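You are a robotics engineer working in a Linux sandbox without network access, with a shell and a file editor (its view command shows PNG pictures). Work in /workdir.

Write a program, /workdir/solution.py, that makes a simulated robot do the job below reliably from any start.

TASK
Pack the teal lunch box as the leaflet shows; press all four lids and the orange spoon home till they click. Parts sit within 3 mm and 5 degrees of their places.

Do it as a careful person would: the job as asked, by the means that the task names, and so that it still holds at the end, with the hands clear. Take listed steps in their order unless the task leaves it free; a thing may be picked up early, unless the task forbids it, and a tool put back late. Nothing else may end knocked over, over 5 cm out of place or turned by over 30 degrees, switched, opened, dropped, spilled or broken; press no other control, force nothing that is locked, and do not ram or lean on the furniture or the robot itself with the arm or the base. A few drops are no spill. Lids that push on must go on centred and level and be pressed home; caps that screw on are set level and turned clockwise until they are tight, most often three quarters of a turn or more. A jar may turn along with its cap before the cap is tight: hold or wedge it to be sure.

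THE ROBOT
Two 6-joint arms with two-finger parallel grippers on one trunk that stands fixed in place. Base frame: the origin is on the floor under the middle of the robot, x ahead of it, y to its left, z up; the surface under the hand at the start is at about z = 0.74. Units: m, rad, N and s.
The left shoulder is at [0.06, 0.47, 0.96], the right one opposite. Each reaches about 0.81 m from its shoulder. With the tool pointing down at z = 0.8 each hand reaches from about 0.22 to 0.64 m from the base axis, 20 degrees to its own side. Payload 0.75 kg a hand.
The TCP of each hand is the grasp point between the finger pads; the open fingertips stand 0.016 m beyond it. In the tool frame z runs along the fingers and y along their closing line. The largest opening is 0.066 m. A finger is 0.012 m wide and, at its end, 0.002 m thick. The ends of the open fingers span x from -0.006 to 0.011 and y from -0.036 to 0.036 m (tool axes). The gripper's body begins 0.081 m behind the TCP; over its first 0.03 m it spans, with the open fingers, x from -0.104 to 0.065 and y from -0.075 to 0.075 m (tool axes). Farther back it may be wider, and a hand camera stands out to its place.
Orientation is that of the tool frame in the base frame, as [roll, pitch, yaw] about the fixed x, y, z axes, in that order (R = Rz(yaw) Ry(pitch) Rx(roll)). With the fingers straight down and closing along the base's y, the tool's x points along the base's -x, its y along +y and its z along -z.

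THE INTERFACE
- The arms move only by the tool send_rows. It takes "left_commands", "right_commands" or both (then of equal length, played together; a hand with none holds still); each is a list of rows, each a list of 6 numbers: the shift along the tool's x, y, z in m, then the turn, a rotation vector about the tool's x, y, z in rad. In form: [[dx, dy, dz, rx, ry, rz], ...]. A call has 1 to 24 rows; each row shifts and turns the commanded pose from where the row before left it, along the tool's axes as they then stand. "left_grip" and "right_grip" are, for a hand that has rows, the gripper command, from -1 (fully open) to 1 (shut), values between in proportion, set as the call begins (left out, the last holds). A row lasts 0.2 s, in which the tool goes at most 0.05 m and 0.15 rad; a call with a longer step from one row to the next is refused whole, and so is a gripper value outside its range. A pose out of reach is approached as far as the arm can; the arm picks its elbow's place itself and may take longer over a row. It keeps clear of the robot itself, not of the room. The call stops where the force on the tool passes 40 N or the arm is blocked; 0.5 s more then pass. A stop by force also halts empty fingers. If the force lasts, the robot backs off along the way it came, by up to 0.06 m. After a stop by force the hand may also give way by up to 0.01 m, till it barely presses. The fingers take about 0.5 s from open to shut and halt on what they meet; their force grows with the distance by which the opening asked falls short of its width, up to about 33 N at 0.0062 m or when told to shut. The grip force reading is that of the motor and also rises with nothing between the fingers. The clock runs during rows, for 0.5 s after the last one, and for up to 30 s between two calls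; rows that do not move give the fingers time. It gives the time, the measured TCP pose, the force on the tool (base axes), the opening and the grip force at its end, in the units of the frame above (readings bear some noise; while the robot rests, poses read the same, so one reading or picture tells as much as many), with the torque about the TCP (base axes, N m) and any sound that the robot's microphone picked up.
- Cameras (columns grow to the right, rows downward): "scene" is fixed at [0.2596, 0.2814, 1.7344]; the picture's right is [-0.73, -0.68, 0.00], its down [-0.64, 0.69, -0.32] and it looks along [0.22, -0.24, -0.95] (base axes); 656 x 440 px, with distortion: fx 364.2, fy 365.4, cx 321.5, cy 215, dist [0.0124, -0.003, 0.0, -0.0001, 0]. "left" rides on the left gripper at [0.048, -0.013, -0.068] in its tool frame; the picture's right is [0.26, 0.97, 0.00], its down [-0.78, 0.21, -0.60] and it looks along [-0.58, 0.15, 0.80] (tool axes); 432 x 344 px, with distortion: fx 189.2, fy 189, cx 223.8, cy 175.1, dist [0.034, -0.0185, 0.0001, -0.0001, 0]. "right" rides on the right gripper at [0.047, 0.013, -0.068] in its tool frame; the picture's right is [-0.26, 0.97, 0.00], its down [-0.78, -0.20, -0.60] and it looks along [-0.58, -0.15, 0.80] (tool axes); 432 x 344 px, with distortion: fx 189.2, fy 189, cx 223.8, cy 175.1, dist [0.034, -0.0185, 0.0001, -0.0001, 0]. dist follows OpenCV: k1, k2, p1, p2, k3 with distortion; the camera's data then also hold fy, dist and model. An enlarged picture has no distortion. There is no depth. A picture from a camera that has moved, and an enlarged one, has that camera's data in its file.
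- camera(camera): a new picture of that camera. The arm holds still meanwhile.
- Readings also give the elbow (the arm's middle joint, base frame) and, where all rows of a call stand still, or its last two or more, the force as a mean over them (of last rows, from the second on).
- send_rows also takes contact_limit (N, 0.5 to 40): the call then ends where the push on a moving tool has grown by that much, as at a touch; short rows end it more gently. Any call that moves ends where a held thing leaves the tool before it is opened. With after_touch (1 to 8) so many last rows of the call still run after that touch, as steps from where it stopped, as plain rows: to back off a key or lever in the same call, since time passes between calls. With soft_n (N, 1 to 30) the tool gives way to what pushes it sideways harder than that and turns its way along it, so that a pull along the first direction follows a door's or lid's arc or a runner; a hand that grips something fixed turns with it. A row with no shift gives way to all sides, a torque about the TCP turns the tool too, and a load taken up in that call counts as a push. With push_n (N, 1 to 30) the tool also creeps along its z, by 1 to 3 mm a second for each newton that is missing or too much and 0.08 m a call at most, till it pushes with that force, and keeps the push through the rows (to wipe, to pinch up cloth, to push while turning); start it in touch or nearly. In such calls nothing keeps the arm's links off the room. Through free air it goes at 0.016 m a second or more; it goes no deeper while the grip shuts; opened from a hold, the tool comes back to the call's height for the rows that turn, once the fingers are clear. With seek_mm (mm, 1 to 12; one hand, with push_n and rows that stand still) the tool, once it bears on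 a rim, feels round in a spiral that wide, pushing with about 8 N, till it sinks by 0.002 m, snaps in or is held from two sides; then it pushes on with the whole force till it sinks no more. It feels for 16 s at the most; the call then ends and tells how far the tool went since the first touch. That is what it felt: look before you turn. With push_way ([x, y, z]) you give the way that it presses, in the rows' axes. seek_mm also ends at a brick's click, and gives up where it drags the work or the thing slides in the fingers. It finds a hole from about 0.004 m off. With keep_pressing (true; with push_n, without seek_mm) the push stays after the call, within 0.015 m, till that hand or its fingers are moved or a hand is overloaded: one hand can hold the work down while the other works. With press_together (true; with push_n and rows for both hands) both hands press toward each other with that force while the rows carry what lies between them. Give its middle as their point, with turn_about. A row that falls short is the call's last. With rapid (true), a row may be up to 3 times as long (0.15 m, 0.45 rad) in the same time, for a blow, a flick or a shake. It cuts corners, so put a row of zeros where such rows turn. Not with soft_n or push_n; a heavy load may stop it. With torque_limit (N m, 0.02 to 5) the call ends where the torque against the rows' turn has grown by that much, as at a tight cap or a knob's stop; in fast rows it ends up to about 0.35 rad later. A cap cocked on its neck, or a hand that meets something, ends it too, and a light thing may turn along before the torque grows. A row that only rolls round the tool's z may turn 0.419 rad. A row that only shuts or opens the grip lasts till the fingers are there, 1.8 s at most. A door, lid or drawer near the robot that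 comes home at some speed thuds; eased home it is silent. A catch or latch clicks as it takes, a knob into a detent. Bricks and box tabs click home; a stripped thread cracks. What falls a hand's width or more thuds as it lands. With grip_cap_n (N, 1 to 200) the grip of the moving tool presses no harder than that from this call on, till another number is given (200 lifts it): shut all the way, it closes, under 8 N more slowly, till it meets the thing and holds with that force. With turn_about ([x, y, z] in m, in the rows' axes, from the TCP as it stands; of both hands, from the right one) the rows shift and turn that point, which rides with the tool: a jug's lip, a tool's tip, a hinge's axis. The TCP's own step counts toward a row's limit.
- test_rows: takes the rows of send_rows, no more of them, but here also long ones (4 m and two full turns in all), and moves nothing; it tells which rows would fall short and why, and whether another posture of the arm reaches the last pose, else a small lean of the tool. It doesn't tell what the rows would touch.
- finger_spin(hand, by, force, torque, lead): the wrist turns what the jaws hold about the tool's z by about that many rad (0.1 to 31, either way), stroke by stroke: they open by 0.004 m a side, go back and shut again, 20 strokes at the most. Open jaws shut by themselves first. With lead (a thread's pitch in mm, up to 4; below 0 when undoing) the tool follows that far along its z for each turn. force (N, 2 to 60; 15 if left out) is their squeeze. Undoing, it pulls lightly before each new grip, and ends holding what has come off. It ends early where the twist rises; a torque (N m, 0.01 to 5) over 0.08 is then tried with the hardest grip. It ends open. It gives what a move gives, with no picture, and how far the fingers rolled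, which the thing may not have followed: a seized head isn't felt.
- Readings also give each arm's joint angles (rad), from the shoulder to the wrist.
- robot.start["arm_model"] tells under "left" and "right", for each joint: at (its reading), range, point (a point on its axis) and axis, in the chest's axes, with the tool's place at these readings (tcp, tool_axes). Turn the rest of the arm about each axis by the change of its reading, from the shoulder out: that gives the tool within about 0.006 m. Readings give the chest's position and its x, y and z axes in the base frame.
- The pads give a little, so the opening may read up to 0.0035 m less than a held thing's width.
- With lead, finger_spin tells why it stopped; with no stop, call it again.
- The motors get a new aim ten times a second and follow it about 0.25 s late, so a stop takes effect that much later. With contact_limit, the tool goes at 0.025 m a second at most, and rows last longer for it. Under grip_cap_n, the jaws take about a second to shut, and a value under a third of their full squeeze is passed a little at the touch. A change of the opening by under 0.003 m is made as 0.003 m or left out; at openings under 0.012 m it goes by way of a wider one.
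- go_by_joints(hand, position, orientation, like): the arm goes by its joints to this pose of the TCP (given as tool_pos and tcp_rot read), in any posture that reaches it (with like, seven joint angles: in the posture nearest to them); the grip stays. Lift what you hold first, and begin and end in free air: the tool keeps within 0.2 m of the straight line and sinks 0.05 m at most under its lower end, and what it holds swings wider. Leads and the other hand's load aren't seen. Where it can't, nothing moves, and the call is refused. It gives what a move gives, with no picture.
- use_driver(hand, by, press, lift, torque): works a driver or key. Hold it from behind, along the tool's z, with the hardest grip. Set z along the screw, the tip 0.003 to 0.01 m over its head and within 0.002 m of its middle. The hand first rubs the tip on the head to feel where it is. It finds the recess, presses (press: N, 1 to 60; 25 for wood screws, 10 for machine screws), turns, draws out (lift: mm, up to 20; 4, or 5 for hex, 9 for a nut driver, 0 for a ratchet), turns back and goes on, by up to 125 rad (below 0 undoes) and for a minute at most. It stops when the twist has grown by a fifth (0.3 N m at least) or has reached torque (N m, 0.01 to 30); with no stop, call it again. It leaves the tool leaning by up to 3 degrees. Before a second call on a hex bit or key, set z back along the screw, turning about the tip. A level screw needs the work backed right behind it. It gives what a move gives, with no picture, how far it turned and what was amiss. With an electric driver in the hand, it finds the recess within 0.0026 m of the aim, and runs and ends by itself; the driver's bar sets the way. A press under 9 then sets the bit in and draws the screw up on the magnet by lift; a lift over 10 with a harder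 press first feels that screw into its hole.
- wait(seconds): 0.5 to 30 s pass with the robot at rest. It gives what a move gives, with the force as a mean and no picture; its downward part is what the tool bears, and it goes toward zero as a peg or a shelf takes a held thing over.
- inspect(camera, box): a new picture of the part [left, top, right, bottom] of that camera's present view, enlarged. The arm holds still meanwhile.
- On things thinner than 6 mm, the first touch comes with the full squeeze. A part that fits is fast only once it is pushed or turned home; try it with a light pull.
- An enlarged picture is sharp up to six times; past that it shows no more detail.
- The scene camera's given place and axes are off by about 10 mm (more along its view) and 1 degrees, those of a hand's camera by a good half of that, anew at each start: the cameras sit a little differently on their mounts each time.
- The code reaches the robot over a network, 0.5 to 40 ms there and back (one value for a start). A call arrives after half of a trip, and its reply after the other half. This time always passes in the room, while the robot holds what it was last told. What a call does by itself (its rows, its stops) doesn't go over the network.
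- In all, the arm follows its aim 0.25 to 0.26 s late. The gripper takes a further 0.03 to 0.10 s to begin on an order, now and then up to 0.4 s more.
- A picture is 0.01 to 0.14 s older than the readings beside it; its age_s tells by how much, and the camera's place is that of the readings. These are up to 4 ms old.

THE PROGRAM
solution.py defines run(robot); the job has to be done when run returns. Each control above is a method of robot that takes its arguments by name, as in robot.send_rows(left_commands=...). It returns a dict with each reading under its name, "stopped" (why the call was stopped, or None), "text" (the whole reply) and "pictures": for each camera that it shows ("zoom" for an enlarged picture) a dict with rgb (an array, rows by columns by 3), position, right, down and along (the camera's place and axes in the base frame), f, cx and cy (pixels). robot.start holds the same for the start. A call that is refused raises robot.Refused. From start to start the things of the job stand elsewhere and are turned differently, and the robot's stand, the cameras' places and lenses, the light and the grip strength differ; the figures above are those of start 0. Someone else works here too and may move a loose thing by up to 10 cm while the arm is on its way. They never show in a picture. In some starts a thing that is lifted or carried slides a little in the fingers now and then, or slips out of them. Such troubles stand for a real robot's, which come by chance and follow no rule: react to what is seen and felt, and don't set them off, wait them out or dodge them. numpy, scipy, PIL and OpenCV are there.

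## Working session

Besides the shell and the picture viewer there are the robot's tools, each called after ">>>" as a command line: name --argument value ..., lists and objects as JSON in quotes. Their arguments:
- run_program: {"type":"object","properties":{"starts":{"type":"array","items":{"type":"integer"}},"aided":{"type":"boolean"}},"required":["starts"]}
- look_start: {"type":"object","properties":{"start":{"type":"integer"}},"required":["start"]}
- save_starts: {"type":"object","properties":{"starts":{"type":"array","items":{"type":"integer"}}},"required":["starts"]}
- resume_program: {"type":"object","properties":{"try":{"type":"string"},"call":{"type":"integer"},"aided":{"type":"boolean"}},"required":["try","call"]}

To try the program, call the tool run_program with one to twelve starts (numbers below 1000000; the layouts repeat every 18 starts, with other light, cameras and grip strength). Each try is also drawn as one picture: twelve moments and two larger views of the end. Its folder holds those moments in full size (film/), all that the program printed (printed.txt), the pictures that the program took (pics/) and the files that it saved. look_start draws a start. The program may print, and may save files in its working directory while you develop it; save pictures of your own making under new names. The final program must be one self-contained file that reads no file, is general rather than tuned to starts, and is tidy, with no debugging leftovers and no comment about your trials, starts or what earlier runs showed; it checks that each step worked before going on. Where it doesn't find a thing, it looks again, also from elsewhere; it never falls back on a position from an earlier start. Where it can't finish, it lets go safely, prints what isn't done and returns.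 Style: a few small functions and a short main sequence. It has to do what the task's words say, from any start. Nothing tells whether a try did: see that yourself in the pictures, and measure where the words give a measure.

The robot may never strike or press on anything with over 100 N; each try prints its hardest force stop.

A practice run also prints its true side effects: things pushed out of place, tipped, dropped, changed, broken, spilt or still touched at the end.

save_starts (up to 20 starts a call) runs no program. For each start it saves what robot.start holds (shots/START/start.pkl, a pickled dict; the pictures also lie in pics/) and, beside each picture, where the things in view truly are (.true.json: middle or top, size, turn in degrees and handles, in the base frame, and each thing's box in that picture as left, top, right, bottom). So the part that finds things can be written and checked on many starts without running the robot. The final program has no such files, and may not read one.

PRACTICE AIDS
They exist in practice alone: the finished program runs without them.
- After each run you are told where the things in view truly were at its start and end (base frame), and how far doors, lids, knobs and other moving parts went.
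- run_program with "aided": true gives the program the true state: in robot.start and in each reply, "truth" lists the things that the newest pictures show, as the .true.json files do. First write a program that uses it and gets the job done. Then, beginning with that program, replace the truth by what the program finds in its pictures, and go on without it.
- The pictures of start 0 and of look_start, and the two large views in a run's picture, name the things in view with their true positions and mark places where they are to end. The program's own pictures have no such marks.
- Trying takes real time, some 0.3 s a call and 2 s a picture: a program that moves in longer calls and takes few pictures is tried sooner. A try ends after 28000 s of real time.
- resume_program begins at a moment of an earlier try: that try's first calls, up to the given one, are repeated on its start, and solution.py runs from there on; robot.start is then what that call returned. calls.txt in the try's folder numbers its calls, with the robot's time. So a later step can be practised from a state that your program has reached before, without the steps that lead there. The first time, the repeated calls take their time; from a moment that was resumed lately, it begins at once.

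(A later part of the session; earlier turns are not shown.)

```bash
cd /workdir; ls; wc -l src/*; cat src/10_basics.py src/40_arm.py
```

```text
__pycache__
dev
judge
lg
mk
p
pics
runs
shots
show
solution.py
src
src_019
src_021
src_024
src_025
src_026
src_028
start0
tr
  124 src/10_basics.py
  204 src/20_shapes.py
  286 src/30_vision.py
  393 src/40_arm.py
  192 src/50_bench.py
  173 src/60_plan.py
  381 src/70_work.py
   66 src/80_jobs.py
   36 src/90_main.py
 1855 total
"""Packs the teal lunch box as its leaflet shows.

The hand cameras fit the outlines of known shapes to their pictures. This keeps one map of all things and tells where
each hand truly is in it. One hand fetches a part and puts it in while the other one watches.
"""
from collections import namedtuple
from contextlib import suppress
from dataclasses import astuple, dataclass, replace
from itertools import combinations, product, takewhile

import cv2
import numpy as np
from scipy.spatial import ConvexHull
from scipy.spatial.transform import Rotation

MM = 0.001
DEG = np.pi / 180
TABLE = 0.74
inv = np.linalg.inv
norm = np.linalg.norm


class Trouble(Exception):
    """A step did not work."""


class BadHold(Trouble):
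    """A thing has to be set down and taken anew."""


# ---------------------------------------------------------------- poses

def turn(vector):
    return cv2.Rodrigues(np.array(vector, float))[0]


def about_x(angle):
    return turn((angle, 0, 0))


def about_y(angle):
    return turn((0, angle, 0))


def about_z(angle):
    return turn((0, 0, angle))


def pose(position=(0, 0, 0), rotation=np.eye(3)):
    matrix = np.eye(4)
    matrix[:3, :3], matrix[:3, 3] = rotation, position
    return matrix


def flat(x, y, z, yaw=0.0):
    return pose((x, y, z), about_z(yaw))


def raised(matrix, height):
    return pose((0, 0, height)) @ matrix


def at(x=0, y=0, z=0, yaw=0, tilt=0):
    """A pose given in mm and degrees."""
    return pose(np.array([x, y, z]) * MM, about_z(yaw * DEG) @ about_y(tilt * DEG))


def about(point, rotation):
    return pose(point - rotation @ point, rotation)


def yaw_of(matrix):
    return np.arctan2(matrix[1, 0] - matrix[0, 1], matrix[0, 0] + matrix[1, 1])


def wrap(angle, period=2 * np.pi):
    return (angle + period / 2) % period - period / 2


def apply(matrix, points):
    return np.asarray(points) @ matrix[:3, :3].T + matrix[:3, 3]


def apply_each(matrices, points):
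    return points @ matrices[..., :3, :3].swapaxes(-1, -2) + matrices[..., None, :3, 3]


def offset(a, b):
    """Shift and turn, in the outer axes, that lead from pose a to pose b."""
    return np.concatenate([b[:3, 3] - a[:3, 3], Rotation.from_matrix(b[:3, :3] @ a[:3, :3].T).as_rotvec()])


def moved(a, step):
    return pose(a[:3, 3] + step[:3], turn(step[3:]) @ a[:3, :3])


def spread(*values):
    """Three lengths in mm and three angles in degrees, in m and rad."""
    return np.array(values, float) * np.repeat([MM, DEG], 3)


def grid(reaches, steps):
    """Points about the origin, so far along each axis and so far apart."""
    axes = [np.arange(-(reach // step), reach // step + 1) * step for reach, step in np.broadcast(reaches, steps)]
    return np.stack(np.meshgrid(*axes), -1).reshape(-1, len(axes))


class Frame:
    """A pose, in the room or in a parent frame."""

    found = True

    def __init__(self, local, parent=None):
        self.local, self.parent = local, parent

    @property
    def pose(self):
        return self.local if self.parent is None else self.parent.pose @ self.local

    def chain(self):
        return [self] + (self.parent.chain() if self.parent else [])

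    def attach(self, parent):
        self.local, self.parent = (inv(parent.pose) @ self.pose if parent else self.pose), parent


# ---------------------------------------------------------------- arms and hands

FAST, GENTLE, SLOW = 0.2, 0.06, 0.025  # m/s
TIP = np.array([3.8, 0, 16]) * MM  # the point between the fingertips
WIDE_OPEN = 65.9 * MM
ARM_JOINTS = np.array([1, 1, 1, 0, 0, 0])
WRIST_BAND = 0.009  # the wrist moves in jerks of about this size
UNFIT = 40  # a plan that costs this much can't be carried out


class Link:
    """The robot's controls, with a count of the clicks that it has heard."""

    def __init__(self, robot):
        self.robot, self.start, self.clicks = robot, robot.start, 0

    def call(self, control, **arguments):
        try:
            reply = getattr(self.robot, control)(**arguments)
        except self.robot.Refused as refusal:
            raise Trouble(f"the robot refused: {refusal}") from refusal
        self.clicks += any(sound in str(reply.get("heard")) for sound in ("snap", "click"))
        return reply


class Arm:
    """Kinematics of one arm, and moves that allow for the sag and the friction of its joints. Poses are as read."""

    STIFFNESS = np.array([43, 230, 180, 12, 60, 10])
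    SAG = np.array([0, 46, 19, 100, 90, 0]) * 1e-3  # how far the weight turns each joint, for each metre of its lever
    FRICTION = np.array([4.7, 0, 9.5, 5, 4.5, 5]) * 1e-3  # how far each joint trails its aim; the shoulder by a share of its sag
    TRIM = np.array([14, 22, 36, 16, 16, 16]) * 1e-3  # how much may be learnt on top of these

    def __init__(self, robot, side):
        self.robot, self.side, self.sign = robot, side, 1 if side == "right" else -1
        model = robot.start["arm_model"][side]
        shoulder, elbow, wrist = np.array(model["point"])[[1, 3, 5]]
        self.shoulder = shoulder + robot.start["chest position"]
        self.upper, self.fore, self.length = norm(elbow - shoulder), norm(wrist - elbow), norm(model["tcp"] - wrist)
        self.bend = np.arctan2(norm((elbow - shoulder)[:2]), (elbow - shoulder)[2]) - model["at"][1]
        self.limits = np.delete(model["range"], 2, axis=0).T
        self.trim = np.zeros((2, 6))
        self.note(robot.start)
        self.command = self.read

    def note(self, reply):
        """Takes the joint angles from both kinds of reading."""
        joints = np.delete(reply[self.side + "_joint angles"], 2)
        tool = pose(reply[self.side + "_tool_pos"], Rotation.from_euler("xyz", reply[self.side + "_tcp_rot"]).as_matrix())
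        weights = np.repeat([3, 0.6], 3)
        slopes = self.jacobian(joints) * weights[:, None]
        self.q = joints + np.linalg.solve(slopes.T @ slopes + np.eye(6), slopes.T @ (weights * offset(self.forward(joints), tool)))
        self.read, self.width = self.forward(self.q), reply[self.side + "_grip_width"]

    def forward(self, q):
        base = about_z(self.sign * q[0])
        upper, fore = base @ about_y(q[1] + self.bend), base @ about_y(q[1] + q[2])
        tool = fore @ about_z(self.sign * q[3]) @ about_y(q[4]) @ about_z(self.sign * q[5])
        return pose(self.shoulder + self.upper * upper[:, 2] + self.fore * fore[:, 2] + self.length * tool[:, 2], tool)

    def jacobian(self, q, spot=(0, 0, 0)):
        """How a spot on the tool shifts and turns with each joint."""
        here, *near = (self.forward(q + step) @ pose(spot) for step in 1e-5 * np.eye(7, 6, -1))
        return np.array([offset(here, there) for there in near]).T / 1e-5

    def solve(self, tool):
        """Joint angles for a tool pose, with the arm stretched toward it if it is too far."""
        to_wrist = tool[:3, 3] - self.length * tool[:3, 2] - self.shoulder
        heading, distance = np.arctan2(to_wrist[1], to_wrist[0]), norm(to_wrist)
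        slope = np.arctan2(norm(to_wrist[:2]), to_wrist[2])
        upper, fore = (np.arccos(min((a * a + distance ** 2 - b * b) / (2 * a * distance), 1))
                       for a, b in ((self.upper, self.fore), (self.fore, self.upper)))
        m = (about_z(heading) @ about_y(slope + fore)).T @ tool[:3, :3]
        return np.array([self.sign * heading, slope - upper - self.bend, upper + fore + self.bend,
                         self.sign * np.arctan2(m[1, 2], m[0, 2]), np.arccos(min(m[2, 2], 1)),
                         self.sign * np.arctan2(m[2, 1], -m[2, 0])])

    def slack(self, q):
        """How far the joints stay from their ends, from a stretched arm and from a straight wrist."""
        return min((q - self.limits[0]).min(), (self.limits[1] - q).min(), (q[2] - self.bend - 0.12) / 2, q[4] - 0.15)

    def nearest(self, tool, bend=-np.inf):
        """Joint angles for a tool pose that is drawn toward the shoulder as far as it is out of reach, and raised till the wrist has a bend."""
        inward = pose(0.002 * (self.shoulder - tool[:3, 3]) * (1, 1, 0))
        for _ in range(150):
            q = self.solve(tool)
            too_far = q[1] > self.limits[1, 1] - 0.015 or q[2] < self.bend + 0.14
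            if not too_far and q[4] * np.cos(q[3]) > bend:
                break
            tool = inward @ tool if too_far else raised(tool, 2 * MM)
        return q

    def way(self, start, goal, speed):
        """Joint angles, row by row, for a straight way on which the tool turns about the vertical as its wrist allows."""
        shift, change = goal[:3, 3] - start[:3, 3], goal[:3, :3] @ start[:3, :3].T
        short, bend = yaw_of(change), min(0.35, *(q[4] * np.cos(q[3]) for q in map(self.nearest, (start, goal)))) - 0.03
        tilt, ways = Rotation.from_matrix(about_z(-short) @ change).as_rotvec(), []
        for spin in (short, short - np.copysign(2 * np.pi, short))[:1 + (abs(short) > 0.05)]:
            count = int(max(norm(shift), 0.3 * (abs(spin) + norm(tilt))) / (0.2 * speed)) + 1
            steps = np.r_[0.5, np.ones(count - 1), 0.5] if speed > SLOW else np.ones(count)
            ways.append([self.nearest(pose(start[:3, 3] + s * shift, about_z(s * spin) @ turn(s * tilt) @ start[:3, :3]), bend)
                         for s in np.cumsum(steps) / count])
        return min(ways, key=lambda way: np.abs(np.diff([self.solve(start)] + way, axis=0)).sum())

    def send(self, aims, **options):
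        """Commands these joint angles, row by row."""
        rows = []
        for aim in aims:
            step = offset(self.command, self.forward(np.clip(aim, self.limits[0] + 0.004, self.limits[1] - 0.004)))
            parts = int(max(norm(step[:3]) / 0.049, norm(step[3:]) / 0.148)) + 1
            for _ in range(parts):
                rows.append((step.reshape(2, 3) @ self.command[:3, :3] / parts).ravel().tolist())
                self.command = moved(self.command, step / parts)
        for first in range(0, len(rows), 24):
            reply = self.robot.call("send_rows", **{self.side + "_commands": rows[first:first + 24]}, **options)
            self.note(reply)
            if reply["stopped"] or "out of reach" in reply["text"]:
                self.restart()
                raise Trouble(f"the {self.side} arm fell short: {reply['stopped'] or 'out of reach'}")

    def restart(self):
        """Commands a known pose that keeps the tool where it is, with the arm in its usual posture: the sum of many rows drifts."""
        q, self.command = self.solve(self.read), self.read
        aim = self.forward(np.clip(q + self.leads(q).mean(0), self.limits[0] + 0.01, self.limits[1] - 0.01))
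        with suppress(Trouble):
            self.note(self.robot.call("go_by_joints", hand=self.side, position=aim[:3, 3].tolist(), like=np.insert(q, 2, 0).tolist(),
                                      orientation=Rotation.from_matrix(aim[:3, :3]).as_euler("xyz").tolist()))
            self.command = aim

    def leads(self, q):
        """By how much its aim has to lead each joint against weight and friction: as it falls, and as it rises."""
        sag = self.SAG * self.jacobian(q, (-0.01, 0, -0.1))[2]
        return sag + np.outer((-1, 1), self.FRICTION + (0, 0.6 * abs(sag[1]), 0, 0, 0, 0)) + self.trim

    def aims(self, way):
        """For each step of a way, aims that lead the joints by what they need to turn in that sense; and the last senses.

        Where the shoulder or the elbow turns back in a slow move, its friction is first taken up gently.
        """
        steps, aim, last, sense = [], self.solve(self.command), self.q, np.zeros(6)
        for q in way:
            step = (q - last) * (np.abs(q - last) > 0.001)
            sense = np.where(step != 0, np.sign(step), sense)
            lead = np.choose(sense > 0, self.leads(q))
            slack = np.where(sense != 0, last + lead - aim, 0)
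            gently = np.abs(slack[1:3]).max() > 0.014 and np.abs(step[:3]).max() < 0.025
            steps.append([aim + share * slack for share in (0.4, 0.75, 1) if gently] + [np.where(sense != 0, q + lead, aim)])
            aim, last = steps[-1][-1], last + step
        return steps, sense

    def steady(self, way, spot, wrist, band):
        """The way of a spot on the tool, with a wrist that keeps its angles while they are within band of the right ones."""
        slopes, steadied = self.jacobian(way[-1], spot)[:3, :3], []
        for q in way:
            wrist = np.clip(wrist, q[3:] - band, q[3:] + band)
            arm, place = q[:3], apply(self.forward(q), spot)
            for _ in range(3):
                arm = arm + np.linalg.solve(slopes, place - apply(self.forward(np.r_[arm, wrist]), spot))
                arm[2] = max(arm[2], self.bend + 0.1)
            steadied.append(np.r_[arm, wrist])
        return np.array(steadied)

    def swoop(self, top, goal, spot, wrist):
        """Comes down from top to goal with the wrist at these angles, and learns the other joints' leads from how it ends."""
        descent = [self.nearest(top)] + self.way(top, goal, SLOW)
        for _ in range(3):
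            wrong = np.abs(wrist - self.q[3:]) > WRIST_BAND
            if wrong.any() or norm((apply(self.read, spot) - apply(top, spot))[:2]) > 4 * MM:
                way = self.way(self.read, top, GENTLE)
                way.append(self.steady(descent[:1], spot, np.where(wrong, wrist, self.q[3:]), np.inf)[0])
                self.follow(np.vstack([self.steady(way[:-1], spot, self.q[3:], 0.06), way[-1]]), learn=np.r_[0, 0, 0, wrong])
        ascent, descent = (self.steady(way, spot, self.q[3:], np.inf) for way in (self.way(self.read, top, GENTLE), descent))
        way = np.vstack([ascent, descent[[0, 0, 0]], descent])
        if abs(descent[-1, 0] - self.q[0]) < 0.0006:
            way[:, 0] = self.q[0]
        else:
            way[len(ascent):, 0] = descent[-1, 0]
            way[len(ascent):len(ascent) + 3, 0] -= (0.014, 0.014, 0.007)
        self.follow(way, learn=ARM_JOINTS)

    def follow(self, way, learn=0):
        """Goes along a way. The joints to learn adapt their leads to how they end."""
        steps, sense = self.aims(way)
        self.send(sum(steps, []) + steps[-1][-1:])
        change = 0.7 * learn * np.clip(way[-1] - self.q, -self.TRIM / 2, self.TRIM / 2) * np.array([sense < 0, sense > 0])
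        change[:, 1:3] = change[:, 1:3].sum(0)  # the arm's weight shifts both leads of the shoulder and the elbow alike
        self.trim = np.clip(self.trim + change, -self.TRIM, self.TRIM)

    def relax(self):
        """Takes all strain off the tool where it stands."""
        self.send(np.linspace(self.solve(self.command), self.q + self.leads(self.q).mean(0), 4)[1:])

    def press(self, force, spot):
        """Presses down with a spot on the tool, harder and harder, till something clicks or gives way."""
        lag = -self.jacobian(self.q, spot)[2] / self.STIFFNESS
        start, clicks, height = self.q + self.leads(self.q).mean(0), self.robot.clicks, apply(self.read, spot)[2]
        try:
            for newtons in np.arange(4, force + 1, 4):
                self.send([start + (newtons - 2) * lag, start + newtons * lag])
                if self.robot.clicks > clicks or apply(self.read, spot)[2] < height - 18 * MM:
                    break
        except Trouble:
            pass  # the robot's own limit on force has ended the push
        self.relax()


class Eye:
    """A camera on a tool, whose pose in the map is in some doubt, from 0 to 1."""

    def mount(self, robot, side, tool):
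        self.robot, self.side, self.lens, self.load = robot, side, robot.start["pictures"][side], None
        axes = Rotation.from_matrix(np.transpose([self.lens[key] for key in ("right", "down", "along")])).as_matrix()
        place = pose(self.lens["position"], axes)
        self.tool = tool or Frame(place)
        self.camera = Frame(inv(self.tool.pose) @ place, self.tool)

    def picture(self, points=None):
        """A picture of the whole view, or of the part of it that shows these points."""
        whole = Picture(self.lens, self.camera)
        size, middle = whole.size, whole.size / 2
        if points is not None:
            pixels = np.clip(whole.project(points)[0], 0, size)
            size = size * np.clip(((np.ptp(pixels, axis=0) + 10 + 24 * self.doubt) / size).max(), 0.25, 1)
            middle = np.clip((pixels.min(0) + pixels.max(0)) / 2, size / 2, whole.size - size / 2)
        box = np.round(np.r_[middle - size / 2, middle + size / 2]).astype(int).tolist()
        return Picture(self.robot.call("inspect", camera=self.side, box=box)["pictures"]["zoom"], self.camera)


class Overhead(Eye):
    """The fixed camera above the table."""

    def __init__(self, robot):
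        self.mount(robot, "scene", None)
        self.doubt, self.fingers = 1, []

    def spread(self):
        return spread(4, 4, 12, 0.25, 0.25, 0.8) * (0.2 + self.doubt)

    def trust(self, doubt):
        self.doubt = doubt


class Hand(Arm, Eye):
    """An arm with its gripper and camera. Poses are those of the map: the bias is what the readings lack."""

    OPENINGS = (0, 4, 15.8, 33.1, 50, 65.9), (1, 0.9, 0.5, 0, -0.5, -1)
    CAMERA_SIDES = np.array([(60, 25, -90), (60, -25, -90)]) * MM
    PLATFORM_EDGE = np.array([0.177, 0, 0.855])  # the camera stays ahead of it or above it

    def __init__(self, robot, side):
        self.memories, self.tool = [(np.eye(4), np.zeros(6), 1.0)], Frame(np.eye(4))  # readings with their bias and its doubt
        self.fingers, self.palm = [Body("finger", finger_shape(way)) for way in (1, -1)], Body("palm", palm_shape())
        self.parts = self.fingers + [self.palm]
        self.edges = [np.vstack([piece.edges(spacing) for piece in part.pieces])
                      for part, spacing in zip(self.parts, (4 * MM, 4 * MM, 12 * MM))]
        for part in self.parts:
            part.parent = self.tool
        self.forearm = Body("forearm", forearm_shape())
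        super().__init__(robot, side)
        self.mount(robot, side, self.tool)

    def note(self, reply):
        super().note(reply)
        self.bias, self.doubt = self.recall(self.read)
        self.tool.local = moved(self.read, self.bias)
        for finger, way in zip(self.fingers, (1, -1)):
            finger.local = pose((0, way * self.width / 2, 0))
        axes = about_z(self.sign * self.q[0]) @ about_y(self.q[1] + self.q[2] + np.pi)
        self.forearm.local = pose(apply(self.tool.pose, (0, 0, -self.length)), axes)

    def recall(self, tool):
        """The bias that was seen nearest to a tool pose, and the doubt in it."""
        readings, biases, doubts = map(np.array, zip(*self.memories))
        doubts += 4 * norm((readings - tool)[:, :3, 3], axis=1) + 0.5 * norm((readings - tool)[:, :3, :3], axis=(1, 2))
        return biases[doubts.argmin()], min(doubts.min(), 1)

    def spread(self):
        """How far off the tool's pose may be."""
        return spread(8, 8, 8, 1.8, 1.8, 1.8) * (0.12 + self.doubt)

    def trust(self, doubt):
        """Takes the tool's fitted pose as true, with some doubt left. What was seen before counts for less."""
        self.bias, self.doubt = offset(self.read, self.tool.local), doubt
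        self.memories = [(read, bias, max(old, 0.4, doubt) + 0.002) for read, bias, old in self.memories] + [(self.read, self.bias, doubt)]

    def reading(self, tool):
        return moved(tool, -self.recall(moved(tool, -self.bias))[0])

    def hull(self, width=None):
        """Points all over the gripper and its load, in the tool's axes."""
        half = (0, (self.width if width is None else width) / 2, 0)
        parts = [self.edges[0] + half, self.edges[1] - half, self.edges[2]]
        if self.load and width is None:
            parts += [apply(self.load.local, piece.edges(4 * MM)) for piece in self.load.pieces if piece.planes is not None]
        return np.vstack(parts)

    def strain(self, tools, fine=True):
        """What it costs to take each of these tool poses: little, unless the arm is stretched, the wrist straight or wound up,
        or the camera close to the robot's platform. For fine work, a stretched arm counts for more.
        """
        tools = pose(-self.bias[:3]) @ tools
        to_wrist = tools[..., :3, 3] - self.length * tools[..., :3, 2] - self.shoulder
        distance, span = norm(to_wrist[..., :2], axis=-1), norm(to_wrist, axis=-1)
        roll, lean = ((to_wrist[..., :2] * tools[..., :2, axis]).sum(-1) / distance for axis in (0, 2))
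        roll /= norm(tools[..., :2, 0], axis=-1)
        fore = np.arccos(np.minimum((self.fore ** 2 + span ** 2 - self.upper ** 2) / (2 * self.fore * span), 1))
        bend = np.arctan2(-lean, -tools[..., 2, 2]) + np.pi - np.arctan2(distance, to_wrist[..., 2]) - fore
        room = (apply_each(tools, self.CAMERA_SIDES) - self.PLATFORM_EDGE)[..., ::2].max(-1).min(-1)
        excesses = (distance - 0.535) / 0.025, (distance - 0.566) / 0.006 * fine, (0.5 - bend) / 0.1, (0.025 - room) / 0.007
        unfit = (distance > 0.59) | (roll > 0.85) | (bend < 0.2) | (room < 0.004)
        return (np.maximum(excesses, 0) ** 2).sum(0) + 0.3 * (1 + roll) + UNFIT * unfit

    def route(self, goals, speed):
        stops = [self.read] + [self.reading(goal) for goal in goals]
        return [self.way(start, goal, speed) for start, goal in zip(stops, stops[1:])]

    def go(self, *goals, speed=GENTLE):
        self.follow(sum(self.route(goals, speed), []))

    def approach(self, top, goal, onward, spot, play):
        """Comes down on goal the same slow way again and again, till a spot on the tool ends within play of its place.

        The wrist is already set for the onward pose, so that it need not move on the way there.
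        """
        for _ in range(4):
            self.swoop(self.reading(top), self.reading(goal), spot, self.nearest(self.reading(onward))[3:])
            if self.miss(goal, spot) < play:
                break
        if self.miss(goal, spot) > 7 * MM:
            raise BadHold(f"the {self.side} hand does not get to where it should")

    def miss(self, goal, spot):
        """How far a spot on the tool lies from where it would with the tool at goal. Height counts for less."""
        return norm((apply(self.tool.pose, spot) - apply(goal, spot)) * (1, 1, 0.3))

    def lower(self, spot, *goals):
        """Brings a spot on the tool down through the goals in short stages. Tells whether nothing held it up."""
        stages = [stage for way in self.route(goals, SLOW) for stage in np.array_split(way, (len(way) + 1) // 2)]
        still = np.abs(stages[-1][-1] - self.q)[3:].max() < 3.5 * WRIST_BAND
        way = self.steady(np.vstack(stages), spot, self.q[3:], np.inf if still else 1.5 * WRIST_BAND)
        way[:, 0] = np.where(np.maximum.accumulate(np.abs(way[:, 0] - self.q[0])) < 0.002, self.q[0], way[:, 0])
        steps, slopes, trim = self.aims(way)[0], self.jacobian(way[-1], spot)[:3, :3], np.zeros(3)
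        for stage in stages:
            self.send([aim + np.r_[np.linalg.solve(slopes, trim), 0, 0, 0] for _ in stage for aim in steps.pop(0)])
            miss = apply(self.forward(stage[-1]), spot) - apply(self.read, spot)
            if miss[2] < -5 * MM:
                return False
            trim = np.clip(trim + 0.6 * miss, -3 * MM, 3 * MM)
        return True

    def wriggle(self, spot, goal, sway):
        """Takes a spot on the tool a short way down, while the arm's turn and the wrist's bend sway it to and fro."""
        way = self.steady(np.linspace(self.q, self.nearest(self.reading(goal)), 21)[1:], spot, self.q[3:], np.inf)
        swing = np.linalg.solve(self.jacobian(self.q, spot)[:2, [0, 4]], sway[:2])
        way[:, [0, 4]] += np.outer(np.sin(np.arange(1, 21) * np.pi / 4), swing)
        self.follow(way)

    def shift(self, goal, spot):
        """Takes a spot on the tool a short way, with a still wrist."""
        self.follow(self.steady(self.route([goal], SLOW)[0], spot, self.q[3:], np.inf))

    def holds(self, width):
        return max(width - 5 * MM, 0.9 * MM) < self.width < width + 4 * MM

    def grip(self, width, squeeze=200):
        order = float(np.interp(width / MM, *self.OPENINGS))
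        self.send([self.solve(self.command)] * (3 if squeeze > 8 else 9), grip_cap_n=squeeze, **{self.side + "_grip": order})

    def view(self, spot, distance, elevation, aside=0):
        """The tool pose from which the camera sees spot clear of the fingers, drawn toward the shoulder if need be."""
        x, y, _ = spot - self.shoulder
        eye = spot - distance * about_z(np.arctan2(y, x) + aside * DEG) @ about_y(elevation * DEG)[:, 0]
        for _ in range(30):
            x, y, z = spot - eye
            rotation = about_z(np.arctan2(y, x)) @ about_y(np.pi / 2 + np.arctan2(-z, np.hypot(x, y)) + 17 * DEG)
            tool = pose(eye - rotation @ self.camera.local[:3, 3], rotation)
            if self.slack(self.solve(self.reading(tool))) > 0.15:
                break
            eye = eye + 0.04 * (self.shoulder + (0.2, 0, 0.15) - eye)
        return tool

    def find_mount(self):
        """Finds from the empty fingers how the camera sits on the gripper. Tells whether they showed well enough."""
        picture = self.picture()
        guess, lines = Guess({self.camera: spread(5, 5, 5, 0.4, 0.4, 0.4)}), trace(picture, self.fingers, self.parts, spacing=2)
        shifts, _ = best_shifts([(picture, lines, 1)], grid([15 * MM] * 3, 1.2 * MM), 3)
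        self.camera.local = pose(-shifts[0] @ self.tool.pose[:3, :3]) @ self.camera.local
        found = min(match.share for match in fit([picture], self.fingers, self.parts, guess).values()) > 0.55
        if not found:
            guess.undo()
        return found
```

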